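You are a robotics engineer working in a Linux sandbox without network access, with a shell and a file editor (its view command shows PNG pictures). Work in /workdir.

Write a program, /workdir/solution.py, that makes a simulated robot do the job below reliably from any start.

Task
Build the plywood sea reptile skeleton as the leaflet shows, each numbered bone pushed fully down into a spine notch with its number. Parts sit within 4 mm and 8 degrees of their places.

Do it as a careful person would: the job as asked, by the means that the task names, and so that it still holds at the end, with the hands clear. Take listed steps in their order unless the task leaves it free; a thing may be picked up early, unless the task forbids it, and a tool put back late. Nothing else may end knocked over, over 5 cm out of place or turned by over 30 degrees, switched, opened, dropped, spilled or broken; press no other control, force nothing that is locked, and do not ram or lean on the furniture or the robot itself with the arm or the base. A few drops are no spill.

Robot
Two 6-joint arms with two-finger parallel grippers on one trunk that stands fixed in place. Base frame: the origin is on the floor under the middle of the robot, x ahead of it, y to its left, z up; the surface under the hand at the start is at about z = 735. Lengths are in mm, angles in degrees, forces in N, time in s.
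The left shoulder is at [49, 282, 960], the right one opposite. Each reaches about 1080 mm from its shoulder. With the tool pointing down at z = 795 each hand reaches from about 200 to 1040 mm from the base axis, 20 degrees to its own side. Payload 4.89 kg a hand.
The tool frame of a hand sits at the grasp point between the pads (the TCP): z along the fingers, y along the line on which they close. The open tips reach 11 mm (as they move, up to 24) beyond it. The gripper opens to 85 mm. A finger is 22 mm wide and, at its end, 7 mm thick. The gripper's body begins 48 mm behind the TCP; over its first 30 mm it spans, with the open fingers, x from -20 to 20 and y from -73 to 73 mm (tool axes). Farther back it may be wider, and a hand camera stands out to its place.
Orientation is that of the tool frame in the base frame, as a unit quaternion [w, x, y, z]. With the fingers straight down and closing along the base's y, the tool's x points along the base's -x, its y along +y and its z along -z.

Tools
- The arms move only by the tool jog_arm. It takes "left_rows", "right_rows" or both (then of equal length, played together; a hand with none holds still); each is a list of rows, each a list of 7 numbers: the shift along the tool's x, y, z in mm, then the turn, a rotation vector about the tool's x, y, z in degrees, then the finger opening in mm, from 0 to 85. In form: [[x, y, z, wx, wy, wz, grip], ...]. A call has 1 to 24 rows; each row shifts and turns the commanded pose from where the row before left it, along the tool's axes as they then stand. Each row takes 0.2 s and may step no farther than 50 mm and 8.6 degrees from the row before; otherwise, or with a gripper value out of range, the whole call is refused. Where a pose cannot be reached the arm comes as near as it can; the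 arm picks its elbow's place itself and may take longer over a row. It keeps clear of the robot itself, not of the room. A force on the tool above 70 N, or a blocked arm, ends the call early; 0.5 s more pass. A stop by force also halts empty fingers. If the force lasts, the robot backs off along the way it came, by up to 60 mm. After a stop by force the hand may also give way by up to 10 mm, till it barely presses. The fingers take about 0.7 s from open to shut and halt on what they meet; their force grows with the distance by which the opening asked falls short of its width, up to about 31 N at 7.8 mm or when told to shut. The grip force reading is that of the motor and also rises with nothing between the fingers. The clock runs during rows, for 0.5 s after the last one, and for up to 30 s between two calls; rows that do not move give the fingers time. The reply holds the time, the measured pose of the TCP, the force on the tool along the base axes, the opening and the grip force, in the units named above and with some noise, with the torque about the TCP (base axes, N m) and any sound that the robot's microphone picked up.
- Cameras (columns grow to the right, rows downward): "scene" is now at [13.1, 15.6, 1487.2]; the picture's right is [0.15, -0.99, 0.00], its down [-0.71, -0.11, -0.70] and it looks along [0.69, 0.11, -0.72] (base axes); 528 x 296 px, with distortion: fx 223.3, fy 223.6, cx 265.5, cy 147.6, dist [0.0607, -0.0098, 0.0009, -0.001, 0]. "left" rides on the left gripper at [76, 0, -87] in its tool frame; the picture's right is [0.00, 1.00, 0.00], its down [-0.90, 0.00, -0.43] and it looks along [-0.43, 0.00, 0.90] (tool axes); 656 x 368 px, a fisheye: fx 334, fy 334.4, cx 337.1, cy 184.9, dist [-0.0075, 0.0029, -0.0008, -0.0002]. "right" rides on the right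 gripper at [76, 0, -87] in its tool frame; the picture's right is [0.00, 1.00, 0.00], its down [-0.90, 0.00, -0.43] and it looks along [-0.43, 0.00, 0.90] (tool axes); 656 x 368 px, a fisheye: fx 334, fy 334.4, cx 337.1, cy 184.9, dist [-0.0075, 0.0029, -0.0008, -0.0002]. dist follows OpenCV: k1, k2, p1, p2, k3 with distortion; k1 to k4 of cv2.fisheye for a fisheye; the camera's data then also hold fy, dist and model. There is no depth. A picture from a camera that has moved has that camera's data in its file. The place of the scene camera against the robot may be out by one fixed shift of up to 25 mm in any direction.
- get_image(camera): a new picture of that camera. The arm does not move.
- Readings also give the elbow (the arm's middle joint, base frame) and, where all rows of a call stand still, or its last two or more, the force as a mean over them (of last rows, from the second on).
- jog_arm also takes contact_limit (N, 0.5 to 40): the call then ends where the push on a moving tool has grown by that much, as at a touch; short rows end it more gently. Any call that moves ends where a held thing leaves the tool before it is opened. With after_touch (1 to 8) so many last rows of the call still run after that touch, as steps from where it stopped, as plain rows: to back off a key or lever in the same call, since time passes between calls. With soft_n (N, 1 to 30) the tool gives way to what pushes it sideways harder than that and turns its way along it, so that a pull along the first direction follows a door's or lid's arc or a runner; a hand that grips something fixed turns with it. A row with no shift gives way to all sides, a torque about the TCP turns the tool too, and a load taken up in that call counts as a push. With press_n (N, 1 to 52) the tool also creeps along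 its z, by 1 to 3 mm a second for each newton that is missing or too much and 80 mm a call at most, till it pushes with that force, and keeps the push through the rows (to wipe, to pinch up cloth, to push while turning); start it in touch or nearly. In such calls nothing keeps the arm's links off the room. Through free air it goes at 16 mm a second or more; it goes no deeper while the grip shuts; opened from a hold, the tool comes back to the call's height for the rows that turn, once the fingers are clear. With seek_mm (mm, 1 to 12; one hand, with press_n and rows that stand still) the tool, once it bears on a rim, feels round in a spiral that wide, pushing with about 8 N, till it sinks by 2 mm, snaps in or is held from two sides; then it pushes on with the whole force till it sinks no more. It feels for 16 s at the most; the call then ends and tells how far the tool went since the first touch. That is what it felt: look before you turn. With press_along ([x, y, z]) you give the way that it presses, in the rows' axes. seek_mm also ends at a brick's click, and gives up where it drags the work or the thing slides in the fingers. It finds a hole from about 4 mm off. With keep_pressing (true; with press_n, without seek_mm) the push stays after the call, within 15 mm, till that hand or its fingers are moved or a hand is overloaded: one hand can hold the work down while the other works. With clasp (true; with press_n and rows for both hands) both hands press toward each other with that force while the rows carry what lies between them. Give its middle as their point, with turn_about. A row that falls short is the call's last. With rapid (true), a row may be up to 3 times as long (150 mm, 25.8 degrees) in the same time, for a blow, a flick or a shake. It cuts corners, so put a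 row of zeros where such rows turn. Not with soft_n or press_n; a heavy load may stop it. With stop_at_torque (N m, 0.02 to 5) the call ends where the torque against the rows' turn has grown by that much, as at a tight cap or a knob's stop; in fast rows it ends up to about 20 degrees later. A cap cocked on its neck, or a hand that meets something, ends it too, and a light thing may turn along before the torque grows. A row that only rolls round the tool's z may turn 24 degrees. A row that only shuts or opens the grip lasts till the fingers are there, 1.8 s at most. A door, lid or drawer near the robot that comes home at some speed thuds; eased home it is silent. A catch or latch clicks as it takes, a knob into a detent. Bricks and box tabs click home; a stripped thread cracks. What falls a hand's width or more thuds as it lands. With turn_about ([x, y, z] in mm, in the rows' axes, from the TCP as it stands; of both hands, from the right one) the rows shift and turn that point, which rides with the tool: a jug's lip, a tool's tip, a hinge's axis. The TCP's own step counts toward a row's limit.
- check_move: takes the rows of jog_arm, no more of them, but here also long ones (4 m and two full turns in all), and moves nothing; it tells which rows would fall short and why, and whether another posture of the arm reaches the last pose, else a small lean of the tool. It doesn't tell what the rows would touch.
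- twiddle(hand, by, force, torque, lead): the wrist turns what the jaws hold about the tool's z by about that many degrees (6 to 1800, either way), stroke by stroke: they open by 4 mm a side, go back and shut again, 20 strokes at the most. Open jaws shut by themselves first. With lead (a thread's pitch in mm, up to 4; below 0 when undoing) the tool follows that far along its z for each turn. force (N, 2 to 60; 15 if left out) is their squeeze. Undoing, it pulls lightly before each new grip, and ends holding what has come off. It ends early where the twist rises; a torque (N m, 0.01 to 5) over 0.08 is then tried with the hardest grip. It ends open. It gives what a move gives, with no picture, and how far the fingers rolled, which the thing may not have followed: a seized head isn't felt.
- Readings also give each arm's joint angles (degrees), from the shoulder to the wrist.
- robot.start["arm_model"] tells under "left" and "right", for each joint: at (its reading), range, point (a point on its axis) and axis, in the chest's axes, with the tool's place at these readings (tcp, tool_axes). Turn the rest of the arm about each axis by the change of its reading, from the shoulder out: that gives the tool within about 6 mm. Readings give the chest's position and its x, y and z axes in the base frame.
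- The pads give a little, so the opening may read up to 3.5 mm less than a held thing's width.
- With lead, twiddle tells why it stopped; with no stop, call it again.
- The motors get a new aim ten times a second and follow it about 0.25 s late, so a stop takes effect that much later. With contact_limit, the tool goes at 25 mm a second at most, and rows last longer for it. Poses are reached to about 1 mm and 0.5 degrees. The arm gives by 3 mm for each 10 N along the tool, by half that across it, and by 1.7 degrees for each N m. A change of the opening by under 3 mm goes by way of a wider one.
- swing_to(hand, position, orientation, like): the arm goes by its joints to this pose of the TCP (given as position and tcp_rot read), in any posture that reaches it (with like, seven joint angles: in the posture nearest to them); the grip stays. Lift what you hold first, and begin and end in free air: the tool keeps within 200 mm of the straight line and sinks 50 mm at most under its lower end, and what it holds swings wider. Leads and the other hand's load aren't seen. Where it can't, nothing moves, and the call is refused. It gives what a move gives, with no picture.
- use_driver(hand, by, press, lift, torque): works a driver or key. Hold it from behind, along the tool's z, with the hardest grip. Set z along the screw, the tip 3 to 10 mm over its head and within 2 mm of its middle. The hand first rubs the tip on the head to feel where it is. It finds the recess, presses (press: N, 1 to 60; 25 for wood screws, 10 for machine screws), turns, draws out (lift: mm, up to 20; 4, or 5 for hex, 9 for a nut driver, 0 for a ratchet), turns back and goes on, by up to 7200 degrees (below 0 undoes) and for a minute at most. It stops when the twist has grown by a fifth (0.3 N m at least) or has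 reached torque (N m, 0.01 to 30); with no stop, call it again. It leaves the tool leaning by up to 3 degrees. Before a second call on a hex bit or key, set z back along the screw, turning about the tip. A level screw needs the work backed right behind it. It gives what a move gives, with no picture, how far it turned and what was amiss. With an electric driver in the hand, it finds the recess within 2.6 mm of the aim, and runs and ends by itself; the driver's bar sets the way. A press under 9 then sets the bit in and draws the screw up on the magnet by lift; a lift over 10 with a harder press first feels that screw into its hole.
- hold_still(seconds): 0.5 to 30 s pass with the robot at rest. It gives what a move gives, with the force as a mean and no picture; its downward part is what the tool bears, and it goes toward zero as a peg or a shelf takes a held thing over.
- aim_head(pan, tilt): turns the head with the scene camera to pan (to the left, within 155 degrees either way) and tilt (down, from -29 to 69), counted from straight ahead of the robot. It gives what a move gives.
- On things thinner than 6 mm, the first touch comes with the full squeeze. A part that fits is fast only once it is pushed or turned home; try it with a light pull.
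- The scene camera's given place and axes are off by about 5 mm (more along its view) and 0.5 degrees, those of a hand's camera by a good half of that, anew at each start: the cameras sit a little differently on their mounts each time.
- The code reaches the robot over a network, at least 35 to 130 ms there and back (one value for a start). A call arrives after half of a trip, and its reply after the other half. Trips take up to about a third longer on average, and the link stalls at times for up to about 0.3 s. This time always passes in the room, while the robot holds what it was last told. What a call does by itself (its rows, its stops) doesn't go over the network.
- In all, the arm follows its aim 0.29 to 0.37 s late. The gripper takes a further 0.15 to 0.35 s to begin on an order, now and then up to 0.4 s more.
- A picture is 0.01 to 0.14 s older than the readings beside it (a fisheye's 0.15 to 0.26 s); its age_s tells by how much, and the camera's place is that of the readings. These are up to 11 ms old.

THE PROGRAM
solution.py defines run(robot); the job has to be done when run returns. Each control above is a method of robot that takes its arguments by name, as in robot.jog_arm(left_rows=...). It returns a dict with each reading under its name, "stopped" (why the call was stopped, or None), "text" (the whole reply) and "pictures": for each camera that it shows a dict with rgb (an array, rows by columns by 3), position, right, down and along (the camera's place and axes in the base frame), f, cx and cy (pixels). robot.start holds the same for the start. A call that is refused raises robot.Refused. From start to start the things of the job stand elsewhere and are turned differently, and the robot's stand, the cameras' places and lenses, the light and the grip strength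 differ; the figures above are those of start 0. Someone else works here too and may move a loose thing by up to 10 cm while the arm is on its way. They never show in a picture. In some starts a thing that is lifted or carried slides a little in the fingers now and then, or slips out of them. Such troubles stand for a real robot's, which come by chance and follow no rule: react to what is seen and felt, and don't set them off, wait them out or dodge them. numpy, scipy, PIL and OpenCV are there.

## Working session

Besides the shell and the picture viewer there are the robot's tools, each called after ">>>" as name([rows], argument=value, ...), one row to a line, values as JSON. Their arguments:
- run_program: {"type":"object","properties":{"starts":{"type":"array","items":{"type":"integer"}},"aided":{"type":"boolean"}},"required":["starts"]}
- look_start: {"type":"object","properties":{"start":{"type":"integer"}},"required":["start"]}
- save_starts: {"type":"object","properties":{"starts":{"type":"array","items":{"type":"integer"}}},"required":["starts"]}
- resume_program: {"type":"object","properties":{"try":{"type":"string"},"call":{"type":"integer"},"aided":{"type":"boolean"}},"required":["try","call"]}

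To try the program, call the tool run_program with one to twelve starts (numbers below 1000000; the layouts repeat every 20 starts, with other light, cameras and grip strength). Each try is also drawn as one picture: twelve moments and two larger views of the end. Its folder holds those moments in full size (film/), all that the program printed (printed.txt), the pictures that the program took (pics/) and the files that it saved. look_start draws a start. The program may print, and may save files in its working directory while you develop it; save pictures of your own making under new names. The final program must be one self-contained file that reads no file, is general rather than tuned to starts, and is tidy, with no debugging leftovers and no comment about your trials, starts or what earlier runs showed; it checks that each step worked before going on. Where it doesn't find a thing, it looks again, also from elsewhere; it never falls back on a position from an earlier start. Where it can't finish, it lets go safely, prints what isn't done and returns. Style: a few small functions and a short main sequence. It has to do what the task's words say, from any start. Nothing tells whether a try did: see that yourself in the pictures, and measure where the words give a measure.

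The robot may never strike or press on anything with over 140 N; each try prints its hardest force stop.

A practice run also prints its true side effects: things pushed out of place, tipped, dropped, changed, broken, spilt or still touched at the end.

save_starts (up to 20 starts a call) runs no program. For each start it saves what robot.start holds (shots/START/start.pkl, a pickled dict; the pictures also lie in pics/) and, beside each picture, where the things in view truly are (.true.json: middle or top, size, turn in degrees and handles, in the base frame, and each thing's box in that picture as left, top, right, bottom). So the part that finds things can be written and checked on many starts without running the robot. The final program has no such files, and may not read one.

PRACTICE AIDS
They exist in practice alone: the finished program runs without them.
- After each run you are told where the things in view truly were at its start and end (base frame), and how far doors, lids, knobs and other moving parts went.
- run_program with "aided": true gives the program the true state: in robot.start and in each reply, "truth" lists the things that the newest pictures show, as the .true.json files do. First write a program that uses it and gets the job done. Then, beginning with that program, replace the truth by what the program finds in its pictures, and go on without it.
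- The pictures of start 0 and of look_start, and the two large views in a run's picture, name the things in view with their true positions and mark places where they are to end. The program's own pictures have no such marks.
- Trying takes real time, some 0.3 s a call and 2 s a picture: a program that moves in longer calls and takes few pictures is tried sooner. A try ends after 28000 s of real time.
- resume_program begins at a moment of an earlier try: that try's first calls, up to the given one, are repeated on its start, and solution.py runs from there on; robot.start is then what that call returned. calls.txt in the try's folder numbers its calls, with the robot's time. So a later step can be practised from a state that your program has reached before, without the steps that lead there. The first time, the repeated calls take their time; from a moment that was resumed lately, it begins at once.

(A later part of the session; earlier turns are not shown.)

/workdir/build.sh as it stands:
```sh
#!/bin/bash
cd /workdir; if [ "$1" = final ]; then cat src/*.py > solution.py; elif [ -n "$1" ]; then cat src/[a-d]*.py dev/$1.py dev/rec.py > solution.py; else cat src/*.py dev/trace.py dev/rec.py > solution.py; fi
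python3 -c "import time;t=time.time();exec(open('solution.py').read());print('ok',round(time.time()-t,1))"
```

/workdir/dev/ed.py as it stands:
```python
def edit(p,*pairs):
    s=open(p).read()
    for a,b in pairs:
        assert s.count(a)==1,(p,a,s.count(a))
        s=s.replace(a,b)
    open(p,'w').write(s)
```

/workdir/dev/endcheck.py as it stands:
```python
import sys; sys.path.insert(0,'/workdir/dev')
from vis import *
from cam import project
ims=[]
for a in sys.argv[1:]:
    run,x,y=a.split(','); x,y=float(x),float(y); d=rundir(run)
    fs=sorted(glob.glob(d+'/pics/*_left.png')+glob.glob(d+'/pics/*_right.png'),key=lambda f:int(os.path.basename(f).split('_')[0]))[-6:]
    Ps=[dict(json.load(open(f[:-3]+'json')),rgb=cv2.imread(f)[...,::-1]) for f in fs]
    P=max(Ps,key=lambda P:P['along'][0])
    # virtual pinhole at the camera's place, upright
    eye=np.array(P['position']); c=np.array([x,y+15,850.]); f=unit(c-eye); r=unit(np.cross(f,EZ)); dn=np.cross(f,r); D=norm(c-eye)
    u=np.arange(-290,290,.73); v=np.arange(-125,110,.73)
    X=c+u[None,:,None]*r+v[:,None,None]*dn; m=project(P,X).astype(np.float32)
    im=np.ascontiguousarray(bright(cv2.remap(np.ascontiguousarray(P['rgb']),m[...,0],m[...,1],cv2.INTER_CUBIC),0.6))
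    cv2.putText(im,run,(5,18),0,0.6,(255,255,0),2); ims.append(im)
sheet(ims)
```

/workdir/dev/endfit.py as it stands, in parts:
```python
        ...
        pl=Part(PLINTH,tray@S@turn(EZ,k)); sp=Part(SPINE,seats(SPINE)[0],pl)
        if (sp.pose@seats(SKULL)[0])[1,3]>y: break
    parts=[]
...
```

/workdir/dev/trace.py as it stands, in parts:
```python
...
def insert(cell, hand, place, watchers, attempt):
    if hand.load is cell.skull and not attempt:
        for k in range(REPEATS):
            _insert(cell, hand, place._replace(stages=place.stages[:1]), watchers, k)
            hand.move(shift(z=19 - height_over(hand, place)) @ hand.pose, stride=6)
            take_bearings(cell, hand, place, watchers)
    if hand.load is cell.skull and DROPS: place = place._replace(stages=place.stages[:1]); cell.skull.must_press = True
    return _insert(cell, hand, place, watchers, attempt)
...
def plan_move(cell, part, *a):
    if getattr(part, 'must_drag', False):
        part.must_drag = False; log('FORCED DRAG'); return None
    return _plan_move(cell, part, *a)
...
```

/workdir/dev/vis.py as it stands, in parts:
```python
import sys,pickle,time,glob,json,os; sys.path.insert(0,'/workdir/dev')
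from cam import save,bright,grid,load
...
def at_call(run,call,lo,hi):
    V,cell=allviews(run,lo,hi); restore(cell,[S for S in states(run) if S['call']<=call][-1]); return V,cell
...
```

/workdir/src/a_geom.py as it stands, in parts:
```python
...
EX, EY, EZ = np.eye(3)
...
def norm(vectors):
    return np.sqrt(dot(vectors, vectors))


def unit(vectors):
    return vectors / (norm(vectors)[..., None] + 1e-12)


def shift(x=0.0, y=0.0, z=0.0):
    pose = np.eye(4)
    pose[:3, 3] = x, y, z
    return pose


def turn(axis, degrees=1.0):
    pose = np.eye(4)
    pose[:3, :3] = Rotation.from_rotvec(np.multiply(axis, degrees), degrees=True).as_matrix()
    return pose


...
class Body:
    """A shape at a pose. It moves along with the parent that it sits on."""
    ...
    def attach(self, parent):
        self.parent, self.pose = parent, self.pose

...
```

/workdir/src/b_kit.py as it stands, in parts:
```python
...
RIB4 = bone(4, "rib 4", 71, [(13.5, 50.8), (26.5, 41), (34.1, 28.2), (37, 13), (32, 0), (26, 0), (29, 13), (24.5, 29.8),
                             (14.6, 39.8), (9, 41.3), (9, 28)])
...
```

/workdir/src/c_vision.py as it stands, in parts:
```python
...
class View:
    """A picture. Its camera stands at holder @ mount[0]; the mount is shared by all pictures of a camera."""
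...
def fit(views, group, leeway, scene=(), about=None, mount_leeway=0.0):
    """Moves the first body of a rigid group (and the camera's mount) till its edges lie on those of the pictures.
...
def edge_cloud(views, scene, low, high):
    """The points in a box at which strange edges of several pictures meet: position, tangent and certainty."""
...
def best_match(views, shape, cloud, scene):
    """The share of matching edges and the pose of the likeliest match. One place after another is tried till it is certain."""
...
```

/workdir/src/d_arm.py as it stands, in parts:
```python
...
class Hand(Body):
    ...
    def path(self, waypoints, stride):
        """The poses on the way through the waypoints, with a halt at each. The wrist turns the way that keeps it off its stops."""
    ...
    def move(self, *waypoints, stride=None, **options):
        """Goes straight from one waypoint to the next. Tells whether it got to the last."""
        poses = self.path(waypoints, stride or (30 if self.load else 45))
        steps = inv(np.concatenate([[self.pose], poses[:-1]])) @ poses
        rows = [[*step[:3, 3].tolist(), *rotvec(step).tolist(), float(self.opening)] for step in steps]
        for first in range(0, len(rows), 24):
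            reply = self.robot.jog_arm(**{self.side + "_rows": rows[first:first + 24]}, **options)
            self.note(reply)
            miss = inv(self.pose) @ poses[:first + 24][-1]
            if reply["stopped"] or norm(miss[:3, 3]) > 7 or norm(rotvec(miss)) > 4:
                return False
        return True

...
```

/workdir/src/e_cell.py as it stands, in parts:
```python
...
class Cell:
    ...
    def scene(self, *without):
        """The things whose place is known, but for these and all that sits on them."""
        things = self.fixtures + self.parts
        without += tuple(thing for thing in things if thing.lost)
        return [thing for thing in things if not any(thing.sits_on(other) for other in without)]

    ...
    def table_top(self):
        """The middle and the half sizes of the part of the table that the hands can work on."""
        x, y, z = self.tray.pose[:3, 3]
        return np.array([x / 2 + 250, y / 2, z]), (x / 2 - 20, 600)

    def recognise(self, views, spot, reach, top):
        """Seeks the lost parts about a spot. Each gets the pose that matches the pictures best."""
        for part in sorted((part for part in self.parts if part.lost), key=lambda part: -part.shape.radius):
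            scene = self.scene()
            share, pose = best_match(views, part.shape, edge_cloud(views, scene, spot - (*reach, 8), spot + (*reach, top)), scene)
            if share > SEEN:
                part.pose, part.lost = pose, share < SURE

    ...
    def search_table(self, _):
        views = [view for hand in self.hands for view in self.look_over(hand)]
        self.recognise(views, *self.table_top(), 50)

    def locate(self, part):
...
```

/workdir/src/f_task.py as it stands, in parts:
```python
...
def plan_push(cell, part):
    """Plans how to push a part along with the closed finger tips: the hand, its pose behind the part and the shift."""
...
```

```bash
cd /workdir && cp -r src src_bak_v1 && ./py - <<'E'
import sys; sys.path.insert(0,'dev')
from ed import edit
edit('src/d_arm.py',
('''        """Goes straight from one waypoint to the next. Tells whether it got to the last."""''',
 '''        """Goes straight from one waypoint to the next. Tells whether it got to the last; a long way ends less exactly."""'''),
('''        for first in range(0, len(rows), 24):
''','''        near_enough = 7 + norm(steps[:, :3, 3]).sum() / 60
        for first in range(0, len(rows), 24):
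'''),
('norm(miss[:3, 3]) > 7 or','norm(miss[:3, 3]) > near_enough or'))
E
cat > dev/t61.py <<'E'
import sys; sys.path.insert(0,'/workdir/dev')
from vis import *
import traceback
V,cell=at_call('023_start84',100,0,80); views=list(V.values())[2:8]
def t(name,f):
    try: r=f(); print(name,'ok',str(r)[:70].replace('\n',' '))
    except Trouble as e: print(name,'trouble',e)
    except Exception: print(name,'CRASH',traceback.format_exc().strip().splitlines()[-3:])
rng=np.random.default_rng(0); sc=cell.scene()
for nm,cl in dict(empty=np.zeros((0,7)),point=np.tile([600,0,750,1,0,0,.5],(20,1))+rng.normal(size=(20,7))*.01,
                  line=np.array([[600+2*k,0,750,1,0,0,.5] for k in range(30)]),
                  air=np.c_[rng.uniform(0,30,(40,3))+(600,0,900),unit(rng.normal(size=(40,3))),np.full(40,.5)]).items():
    t('match '+nm,lambda:best_match(views,RIB4.shape,cl,sc))
blank=[View(dict(v.data,rgb=np.zeros_like(v.rgb)),v.holder,v.mount) for v in views]
t('fit blank',lambda:fit(blank,[cell.parts[5]],(1,1,1,1,1,1),sc))
t('fit none',lambda:fit([],[cell.parts[5]],(1,1,1,1,1,1),sc))
lo,hi=np.array([600,200,736.]),np.array([700,300,760.])
t('cloud blank',lambda:edge_cloud(blank,sc,lo,hi).shape)
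t('cloud one',lambda:edge_cloud(views[:1],sc,lo,hi).shape)
t('cloud none',lambda:edge_cloud([],sc,lo,hi).shape)
t('cloud far',lambda:edge_cloud(views,sc,lo-(0,1500,0),hi-(0,1500,0)).shape)
b=Body(RIB4.shape,shift(100,-900,740)); t('fit unseen',lambda:fit(views,[b],(1,1,1,1,1,1),sc))
p=cell.parts[8]; p.attach(None); p.tries=1
for nm,M in dict(far=shift(1300,-900,740),floor=shift(300,0,0),air=shift(600,0,1000),near=shift(150,0,737)@turn(EX,90)).items():
    p.pose=M; t('plan '+nm,lambda:plan_move(cell,p) is not None); t('push '+nm,lambda:plan_push(cell,p) is not None)
E
T=500 ./py dev/t61.py
```

```text
match empty ok (0, None)
match point ok (0, None)
match line ok (0, None)
match air ok (0, None)
fit blank ok 0.0
fit none ok 0.0
cloud blank ok (0, 7)
cloud one ok (0, 7)
cloud none CRASH ['    points, hits = points[free], hits[free]', '                                 ~~~~^^^^^^', 'IndexError: too many indices for array: array is 2-dimensional, but 3 were indexed']
cloud far ok (0, 7)
fit unseen ok 0.0
plan far ok False
push far ok False
plan floor ok False
push floor ok False
plan air ok True
push air ok True
plan near ok True
push near ok False
```

```bash
cd /workdir && ./py - <<'E'
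import sys; sys.path.insert(0,'dev')
from ed import edit
edit('src/e_cell.py',
('''        self.recognise(views, *self.table_top(), 50)
''','''        if views:
            self.recognise(views, *self.table_top(), 50)
'''))
E
./build.sh final && diff final_v1.py solution.py; cp solution.py final_v2.py; T=300 ./py dev/fake.py 16 3 | cut -c1-300; head -24 solution.py; grep -n -i "trial\|start [0-9]\|debug\|open(\|truth" solution.py
```

```text
ok 0.7
777c777
<         """Goes straight from one waypoint to the next. Tells whether it got to the last."""
---
>         """Goes straight from one waypoint to the next. Tells whether it got to the last; a long way ends less exactly."""
780a781
>         near_enough = 7 + norm(steps[:, :3, 3]).sum() / 60
785c786
<             if reply["stopped"] or norm(miss[:3, 3]) > 7 or norm(rotvec(miss)) > 4:
---
>             if reply["stopped"] or norm(miss[:3, 3]) > near_enough or norm(rotvec(miss)) > 4:
1010c1011,1012
<         self.recognise(views, *self.table_top(), 50)
---
>         if views:
>             self.recognise(views, *self.table_top(), 50)
The skeleton is built.
16 [skull [-243. -239.    0.    0.    0.    8.]] skull:r* plint:r stand:l stand:l spine:r rib 5:r rib 5:r rib 6:r rib 3:r rib 3:l rib 4:r rib 4:r flipp:l flipp:l tail :r tail :l neck :r neck :l neck :l skull:l sim 687 pics 194 calls 571 cpu 27
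The skeleton is built.
3 [skull [-371. -191.   -9.    0.    0.   41.]] plint:l stand:l stand:l spine:r rib 5:r rib 5:r rib 6:r rib 3:r rib 3:l rib 4:r rib 4:r flipp:l flipp:l tail :r tail :l neck :r neck :l neck :l skull:r sim 655 pics 188 calls 544 cpu 35
"""Builds the plywood sea reptile skeleton.

The hand cameras find the tray, the plinth and the skull by fitting the kit's outlines to the edges in their pictures.
The parts go in one by one in the leaflet's order, one hand carrying while the other watches from the side.
Each part is measured before the grip, in the fingers and on its seat. What slips or has been moved is sought and taken up again.
"""
from collections import namedtuple
from contextlib import suppress
from functools import cached_property, lru_cache
from itertools import islice, product

import cv2
import numpy as np
from scipy.ndimage import distance_transform_edt
from scipy.spatial import cKDTree
from scipy.spatial.transform import Rotation

EX, EY, EZ = np.eye(3)
inv = np.linalg.inv
FAR = 25.0


# ---------------------------------------------------------------- poses (4 x 4 matrices, mm and degrees)
```

>>> run_program(starts=[64,66,68,72,73,78,96])

```text
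start 64: the program ran to its end; ended at 1068 s after 875 calls; force stops 0; side effects: none; picture: runs/024_start64/film.png
truly, at the start (base frame, mm): dark plinth middle [623.0, 137.0, 756.0], turned -143.0 degrees; forked stand middle [903.0, 315.0, 795.0], turned -90.0 degrees; forked stand middle [904.0, 400.0, 795.0], turned -90.0 degrees; long spine middle [901.0, 21.0, 788.0], turned -90.0 degrees; neck bone middle [649.0, -283.0, 765.0], turned -90.0 degrees; neck bone middle [654.0, 402.0, 765.0], turned -90.0 degrees; neck bone middle [713.0, 306.0, 765.0], turned -90.0 degrees; flipper pair middle [839.0, 356.0, 778.0], turned -90.0 degrees; flipper pair middle [774.0, 356.0, 778.0], turned -90.0 degrees; smallest rib middle [708.0, -374.0, 775.0], turned -90.0 degrees; smallest rib middle [714.0, 401.0, 775.0], turned -90.0 degrees; small rib middle [774.0, -274.0, 779.0], turned -90.0 degrees; small rib middle [838.0, -369.0, 779.0], turned -90.0 degrees; large rib middle [773.0, -369.0, 784.0], turned -90.0 degrees; large rib middle [899.0, -265.0, 784.0], turned -90.0 degrees; largest rib middle [839.0, -259.0, 788.0], turned -90.0 degrees
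truly, at the end (base frame, mm): dark plinth middle [689.0, 16.0, 756.0], turned -91.0 degrees; forked stand middle [688.0, -39.0, 808.0], turned 179.0 degrees; forked stand middle [689.0, 71.0, 808.0], turned 179.0 degrees; long spine middle [689.0, 22.0, 888.0], turned -90.0 degrees; neck bone middle [689.0, 132.0, 885.0], turned 0.0 degrees; neck bone middle [690.0, 180.0, 906.0], turned 180.0 degrees; neck bone middle [689.0, 156.0, 896.0], turned 179.0 degrees; flipper pair middle [689.0, 106.0, 865.0], turned 180.0 degrees; flipper pair middle [688.0, -74.0, 859.0], turned 180.0 degrees; smallest rib middle [689.0, 82.0, 865.0], turned -1.0 degrees; smallest rib middle [688.0, -50.0, 864.0], turned 179.0 degrees; small rib middle [689.0, 60.0, 862.0], turned 0.0 degrees; small rib middle [688.0, -28.0, 861.0], turned 0.0 degrees; large rib middle [688.0, -6.0, 858.0], turned 0.0 degrees; large rib middle [689.0, 38.0, 858.0], turned -1.0 degrees; largest rib middle [688.0, 16.0, 854.0], turned 0.0 degrees
The skeleton is built.

start 66: the program ran to its end; ended at 1457 s after 1131 calls; force stops 0; side effects: none; picture: runs/024_start66/film.png
truly, at the start (base frame, mm): dark plinth middle [475.0, 132.0, 756.0], turned 131.0 degrees; forked stand middle [745.0, 376.0, 795.0], turned -95.0 degrees; forked stand middle [752.0, 461.0, 795.0], turned -95.0 degrees; long spine middle [721.0, 83.0, 788.0], turned -95.0 degrees; neck bone middle [446.0, -201.0, 765.0], turned -95.0 degrees; neck bone middle [503.0, 482.0, 765.0], turned -95.0 degrees; neck bone middle [555.0, 382.0, 765.0], turned -95.0 degrees; flipper pair middle [684.0, 422.0, 778.0], turned -95.0 degrees; flipper pair middle [619.0, 427.0, 778.0], turned -95.0 degrees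; smallest rib middle [498.0, -295.0, 775.0], turned -95.0 degrees; smallest rib middle [563.0, 477.0, 775.0], turned -95.0 degrees; small rib middle [571.0, -201.0, 779.0], turned -95.0 degrees; small rib middle [628.0, -301.0, 779.0], turned -95.0 degrees; large rib middle [563.0, -296.0, 784.0], turned -95.0 degrees; large rib middle [697.0, -202.0, 784.0], turned -95.0 degrees; largest rib middle [637.0, -192.0, 788.0], turned -95.0 degrees
truly, at the end (base frame, mm): dark plinth middle [509.0, 95.0, 756.0], turned 85.0 degrees; forked stand middle [504.0, 40.0, 808.0], turned 175.0 degrees; forked stand middle [514.0, 150.0, 808.0], turned 175.0 degrees; long spine middle [510.0, 101.0, 888.0], turned -95.0 degrees; neck bone middle [520.0, 210.0, 885.0], turned -6.0 degrees; neck bone middle [525.0, 258.0, 906.0], turned -5.0 degrees; neck bone middle [522.0, 235.0, 896.0], turned 173.0 degrees; flipper pair middle [518.0, 185.0, 865.0], turned 175.0 degrees; flipper pair middle [500.0, 5.0, 859.0], turned 174.0 degrees; smallest rib middle [515.0, 161.0, 865.0], turned -5.0 degrees; smallest rib middle [503.0, 29.0, 864.0], turned 174.0 degrees; small rib middle [505.0, 51.0, 861.0], turned -5.0 degrees; small rib middle [513.0, 139.0, 862.0], turned -6.0 degrees; large rib middle [507.0, 73.0, 858.0], turned -6.0 degrees; large rib middle [511.0, 117.0, 858.0], turned -5.0 degrees; largest rib middle [509.0, 95.0, 854.0], turned -6.0 degrees
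Trouble: the spine slipped out of the right hand
Trouble: the rib 5 slipped out of the right hand
Trouble: the rib 4 slipped out of the right hand
Trouble: the skull slipped out of the left hand
The skeleton is built.

start 68: the program ran to its end; ended at 1262 s after 1001 calls; force stops 0; side effects: none; picture: runs/024_start68/film.png
truly, at the start (base frame, mm): dark plinth middle [678.0, 174.0, 756.0], turned -103.0 degrees; forked stand middle [905.0, 400.0, 795.0], turned -90.0 degrees; forked stand middle [905.0, 485.0, 795.0], turned -90.0 degrees; long spine middle [905.0, 106.0, 788.0], turned -90.0 degrees; neck bone middle [655.0, -200.0, 765.0], turned -90.0 degrees; neck bone middle [655.0, 485.0, 765.0], turned -90.0 degrees; neck bone middle [715.0, 390.0, 765.0], turned -90.0 degrees; flipper pair middle [840.0, 440.0, 778.0], turned -90.0 degrees; flipper pair middle [775.0, 440.0, 778.0], turned -90.0 degrees; smallest rib middle [715.0, -290.0, 775.0], turned -90.0 degrees; smallest rib middle [715.0, 485.0, 775.0], turned -90.0 degrees; small rib middle [780.0, -190.0, 779.0], turned -90.0 degrees; small rib middle [845.0, -285.0, 779.0], turned -90.0 degrees; large rib middle [780.0, -285.0, 784.0], turned -90.0 degrees; large rib middle [905.0, -180.0, 784.0], turned -90.0 degrees; largest rib middle [845.0, -175.0, 788.0], turned -90.0 degrees
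truly, at the end (base frame, mm): dark plinth middle [691.0, 100.0, 756.0], turned -90.0 degrees; forked stand middle [692.0, 45.0, 808.0], turned -180.0 degrees; forked stand middle [691.0, 155.0, 808.0], turned -180.0 degrees; long spine middle [691.0, 94.0, 888.0], turned 90.0 degrees; neck bone middle [692.0, -16.0, 885.0], turned 1.0 degrees; neck bone middle [692.0, -64.0, 906.0], turned -180.0 degrees; neck bone middle [692.0, -40.0, 896.0], turned -179.0 degrees; flipper pair middle [691.0, 190.0, 859.0], turned -180.0 degrees; flipper pair middle [692.0, 10.0, 865.0], turned -180.0 degrees; smallest rib middle [691.0, 166.0, 864.0], turned 0.0 degrees; smallest rib middle [692.0, 34.0, 865.0], turned -180.0 degrees; small rib middle [691.0, 144.0, 861.0], turned 0.0 degrees; small rib middle [691.0, 56.0, 862.0], turned 0.0 degrees; large rib middle [692.0, 78.0, 858.0], turned 0.0 degrees; large rib middle [691.0, 122.0, 858.0], turned 1.0 degrees; largest rib middle [691.0, 100.0, 854.0], turned 0.0 degrees
Trouble: the spine slipped out of the left hand
Trouble: the flipper pair slipped out of the left hand
The skeleton is built.

start 72: the program ran to its end; ended at 1238 s after 929 calls; force stops 0; side effects: none; picture: runs/024_start72/film.png
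truly, at the start (base frame, mm): dark plinth middle [566.0, 75.0, 756.0], turned -21.0 degrees; forked stand middle [757.0, 349.0, 795.0], turned -90.0 degrees; forked stand middle [757.0, 434.0, 795.0], turned -90.0 degrees; long spine middle [757.0, 55.0, 788.0], turned -90.0 degrees; neck bone middle [506.0, -250.0, 765.0], turned -90.0 degrees; neck bone middle [507.0, 435.0, 765.0], turned -90.0 degrees; neck bone middle [567.0, 340.0, 765.0], turned -90.0 degrees; flipper pair middle [692.0, 389.0, 778.0], turned -90.0 degrees; flipper pair middle [627.0, 389.0, 778.0], turned -90.0 degrees; smallest rib middle [566.0, -340.0, 775.0], turned -90.0 degrees; smallest rib middle [567.0, 435.0, 775.0], turned -90.0 degrees; small rib middle [631.0, -241.0, 779.0], turned -90.0 degrees; small rib middle [696.0, -336.0, 779.0], turned -90.0 degrees; large rib middle [631.0, -336.0, 784.0], turned -90.0 degrees; large rib middle [756.0, -231.0, 784.0], turned -90.0 degrees; largest rib middle [696.0, -226.0, 788.0], turned -90.0 degrees
truly, at the end (base frame, mm): dark plinth middle [543.0, 50.0, 756.0], turned 90.0 degrees; forked stand middle [543.0, -5.0, 808.0], turned 180.0 degrees; forked stand middle [544.0, 105.0, 808.0], turned 180.0 degrees; long spine middle [544.0, 56.0, 888.0], turned -91.0 degrees; neck bone middle [545.0, 166.0, 885.0], turned 0.0 degrees; neck bone middle [545.0, 214.0, 906.0], turned 179.0 degrees; neck bone middle [545.0, 190.0, 896.0], turned 178.0 degrees; flipper pair middle [544.0, 140.0, 865.0], turned 180.0 degrees; flipper pair middle [543.0, -40.0, 859.0], turned 179.0 degrees; smallest rib middle [544.0, 116.0, 865.0], turned -1.0 degrees; smallest rib middle [543.0, -16.0, 864.0], turned 179.0 degrees; small rib middle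 [544.0, 94.0, 862.0], turned -1.0 degrees; small rib middle [543.0, 6.0, 861.0], turned -1.0 degrees; large rib middle [543.0, 28.0, 858.0], turned 0.0 degrees; large rib middle [544.0, 72.0, 858.0], turned 0.0 degrees; largest rib middle [543.0, 50.0, 854.0], turned -1.0 degrees
Trouble: the plinth slipped out of the left hand
Trouble: the rib 3 slipped out of the left hand
Trouble: the neck bone slipped out of the left hand
The skeleton is built.

start 73: the program ran to its end; ended at 1224 s after 978 calls; force stops 0; side effects: none; picture: runs/024_start73/film.png
truly, at the start (base frame, mm): dark plinth middle [682.0, -52.0, 756.0], turned -161.0 degrees; forked stand middle [849.0, 305.0, 795.0], turned -90.0 degrees; forked stand middle [849.0, 390.0, 795.0], turned -90.0 degrees; long spine middle [848.0, 11.0, 788.0], turned -90.0 degrees; neck bone middle [596.0, -294.0, 765.0], turned -90.0 degrees; neck bone middle [599.0, 391.0, 765.0], turned -90.0 degrees; neck bone middle [659.0, 296.0, 765.0], turned -90.0 degrees; flipper pair middle [784.0, 345.0, 778.0], turned -90.0 degrees; flipper pair middle [719.0, 345.0, 778.0], turned -90.0 degrees; smallest rib middle [656.0, -384.0, 775.0], turned -90.0 degrees; smallest rib middle [659.0, 391.0, 775.0], turned -90.0 degrees; small rib middle [721.0, -285.0, 779.0], turned -90.0 degrees; small rib middle [786.0, -380.0, 779.0], turned -90.0 degrees; large rib middle [721.0, -380.0, 784.0], turned -90.0 degrees; large rib middle [846.0, -275.0, 784.0], turned -90.0 degrees; largest rib middle [786.0, -270.0, 788.0], turned -90.0 degrees
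truly, at the end (base frame, mm): dark plinth middle [636.0, 5.0, 756.0], turned -90.0 degrees; forked stand middle [635.0, -50.0, 808.0], turned 180.0 degrees; forked stand middle [636.0, 60.0, 808.0], turned 180.0 degrees; long spine middle [636.0, 11.0, 888.0], turned -90.0 degrees; neck bone middle [636.0, 121.0, 885.0], turned 0.0 degrees; neck bone middle [636.0, 169.0, 906.0], turned 180.0 degrees; neck bone middle [636.0, 145.0, 896.0], turned 180.0 degrees; flipper pair middle [636.0, 95.0, 865.0], turned 180.0 degrees; flipper pair middle [635.0, -85.0, 859.0], turned 180.0 degrees; smallest rib middle [635.0, -61.0, 864.0], turned 0.0 degrees; smallest rib middle [636.0, 71.0, 865.0], turned 180.0 degrees; small rib middle [636.0, 49.0, 862.0], turned 0.0 degrees; small rib middle [635.0, -39.0, 861.0], turned 0.0 degrees; large rib middle [635.0, -17.0, 858.0], turned -1.0 degrees; large rib middle [635.0, 27.0, 858.0], turned 0.0 degrees; largest rib middle [636.0, 5.0, 854.0], turned 0.0 degrees
Trouble: the rib 3 slipped out of the right hand
The skeleton is built.

start 78: the program ran to its end; ended at 1624 s after 1264 calls; force stops 0; side effects: none; picture: runs/024_start78/film.png
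truly, at the start (base frame, mm): dark plinth middle [678.0, 35.0, 756.0], turned 75.0 degrees; forked stand middle [786.0, 299.0, 795.0], turned -90.0 degrees; forked stand middle [787.0, 384.0, 795.0], turned -90.0 degrees; long spine middle [786.0, 5.0, 788.0], turned -90.0 degrees; neck bone middle [536.0, -301.0, 765.0], turned -90.0 degrees; neck bone middle [537.0, 384.0, 765.0], turned -90.0 degrees; neck bone middle [596.0, 289.0, 765.0], turned -90.0 degrees; flipper pair middle [721.0, 339.0, 778.0], turned -90.0 degrees; flipper pair middle [656.0, 339.0, 778.0], turned -90.0 degrees; smallest rib middle [596.0, -391.0, 775.0], turned -90.0 degrees; smallest rib middle [597.0, 384.0, 775.0], turned -90.0 degrees; small rib middle [661.0, -291.0, 779.0], turned -90.0 degrees; small rib middle [726.0, -386.0, 779.0], turned -90.0 degrees; large rib middle [661.0, -386.0, 784.0], turned -90.0 degrees; large rib middle [786.0, -281.0, 784.0], turned -90.0 degrees; largest rib middle [726.0, -276.0, 788.0], turned -90.0 degrees
truly, at the end (base frame, mm): dark plinth middle [574.0, -1.0, 756.0], turned 90.0 degrees; forked stand middle [574.0, -56.0, 808.0], turned -180.0 degrees; forked stand middle [574.0, 54.0, 808.0], turned -180.0 degrees; long spine middle [574.0, 6.0, 888.0], turned -90.0 degrees; neck bone middle [574.0, 116.0, 885.0], turned 0.0 degrees; neck bone middle [574.0, 163.0, 906.0], turned 180.0 degrees; neck bone middle [574.0, 140.0, 896.0], turned -180.0 degrees; flipper pair middle [574.0, 90.0, 865.0], turned -180.0 degrees; flipper pair middle [574.0, -91.0, 859.0], turned 180.0 degrees; smallest rib middle [574.0, 65.0, 865.0], turned 0.0 degrees; smallest rib middle [574.0, -67.0, 864.0], turned 180.0 degrees; small rib middle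 [574.0, 43.0, 862.0], turned 0.0 degrees; small rib middle [574.0, -45.0, 861.0], turned 0.0 degrees; large rib middle [574.0, 21.0, 858.0], turned 0.0 degrees; large rib middle [574.0, -22.0, 858.0], turned -179.0 degrees; largest rib middle [574.0, -1.0, 854.0], turned 0.0 degrees
Trouble: the plinth is not where it was
Trouble: the rib 5 slipped out of the right hand
Trouble: the tail bone slipped out of the right hand
Trouble: the tail bone slipped out of the right hand
The skeleton is built.

start 96: the program ran to its end; ended at 1012 s after 792 calls; force stops 0; side effects: none; picture: runs/024_start96/film.png
truly, at the start (base frame, mm): dark plinth middle [411.0, -12.0, 754.0], turned -5.0 degrees; forked stand middle [720.0, 335.0, 795.0], turned -87.0 degrees; forked stand middle [715.0, 420.0, 795.0], turned -87.0 degrees; long spine middle [735.0, 41.0, 788.0], turned -87.0 degrees; neck bone middle [501.0, -277.0, 765.0], turned -87.0 degrees; neck bone middle [466.0, 407.0, 765.0], turned -87.0 degrees; neck bone middle [531.0, 315.0, 765.0], turned -87.0 degrees; flipper pair middle [653.0, 372.0, 778.0], turned -87.0 degrees; flipper pair middle [588.0, 368.0, 778.0], turned -87.0 degrees; smallest rib middle [565.0, -364.0, 775.0], turned -87.0 degrees; smallest rib middle [526.0, 410.0, 775.0], turned -87.0 degrees; small rib middle [625.0, -261.0, 779.0], turned -87.0 degrees; small rib middle [695.0, -352.0, 779.0], turned -87.0 degrees; large rib middle [630.0, -355.0, 784.0], turned -87.0 degrees; large rib middle [749.0, -244.0, 784.0], turned -87.0 degrees; largest rib middle [689.0, -242.0, 788.0], turned -87.0 degrees
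truly, at the end (base frame, mm): dark plinth middle [523.0, 25.0, 756.0], turned 93.0 degrees; forked stand middle [526.0, -30.0, 808.0], turned -177.0 degrees; forked stand middle [521.0, 79.0, 808.0], turned -177.0 degrees; long spine middle [523.0, 31.0, 888.0], turned -87.0 degrees; neck bone middle [518.0, 141.0, 885.0], turned 3.0 degrees; neck bone middle [516.0, 188.0, 906.0], turned -175.0 degrees; neck bone middle [516.0, 164.0, 896.0], turned -177.0 degrees; flipper pair middle [519.0, 114.0, 865.0], turned -177.0 degrees; flipper pair middle [528.0, -65.0, 859.0], turned -177.0 degrees; smallest rib middle [520.0, 90.0, 865.0], turned 3.0 degrees; smallest rib middle [527.0, -41.0, 864.0], turned -177.0 degrees; small rib middle [521.0, 69.0, 862.0], turned 3.0 degrees; small rib middle [526.0, -19.0, 861.0], turned 3.0 degrees; large rib middle [525.0, 2.0, 858.0], turned 3.0 degrees; large rib middle [522.0, 47.0, 858.0], turned 3.0 degrees; largest rib middle [524.0, 25.0, 854.0], turned 3.0 degrees
The skeleton is built.
```

```bash
cd /workdir; sed -i 's/if (sp.pose@seats(SKULL)\[0\])\[1,3\]>y: break/if ((sp.pose@seats(SKULL)[0])[1,3]>y)==(yaw<0): break/' dev/endfit.py; T=400 ./py dev/endfit.py 024_start64,689,16,-90 024_start66,509,95,-95 024_start68,691,100,90 024_start72,543,50,-91 024_start73,636,5,-90 024_start78,574,-1,-90 024_start96,523,25,-87; ./py dev/endcheck.py 024_start64,689,16 024_start66,509,95 024_start68,691,70 024_start72,543,50 024_start73,636,5 024_start78,574,-1 024_start96,523,25 && echo ok
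```

```text
024_start64 6 0.70 tail  0.1mm 1.4deg (0.69) | tail  0.2mm 1.6deg (0.73) | skull 0.5mm 3.4deg (0.63)
024_start66 6 0.69 tail  0.2mm 1.7deg (0.70) | tail  0.3mm 1.8deg (0.72) | skull 0.4mm 3.9deg (0.58)
024_start68 6 0.68 tail  0.3mm 1.5deg (0.72) | tail  0.5mm 0.1deg (0.78) | skull 0.7mm 3.9deg (0.62)
024_start72 6 0.68 tail  0.4mm 1.7deg (0.69) | tail  0.4mm 0.9deg (0.72) | skull 0.8mm 3.7deg (0.62)
024_start73 6 0.61 tail  0.3mm 1.7deg (0.61) | tail  0.2mm 2.0deg (0.66) | skull 0.4mm 3.2deg (0.56)
024_start78 6 0.62 tail  0.4mm 2.4deg (0.61) | tail  0.2mm 1.9deg (0.69) | skull 0.9mm 3.6deg (0.61)
024_start96 6 0.71 tail  0.2mm 1.5deg (0.73) | tail  0.2mm 1.5deg (0.76) | skull 0.4mm 3.3deg (0.61)
ok
```

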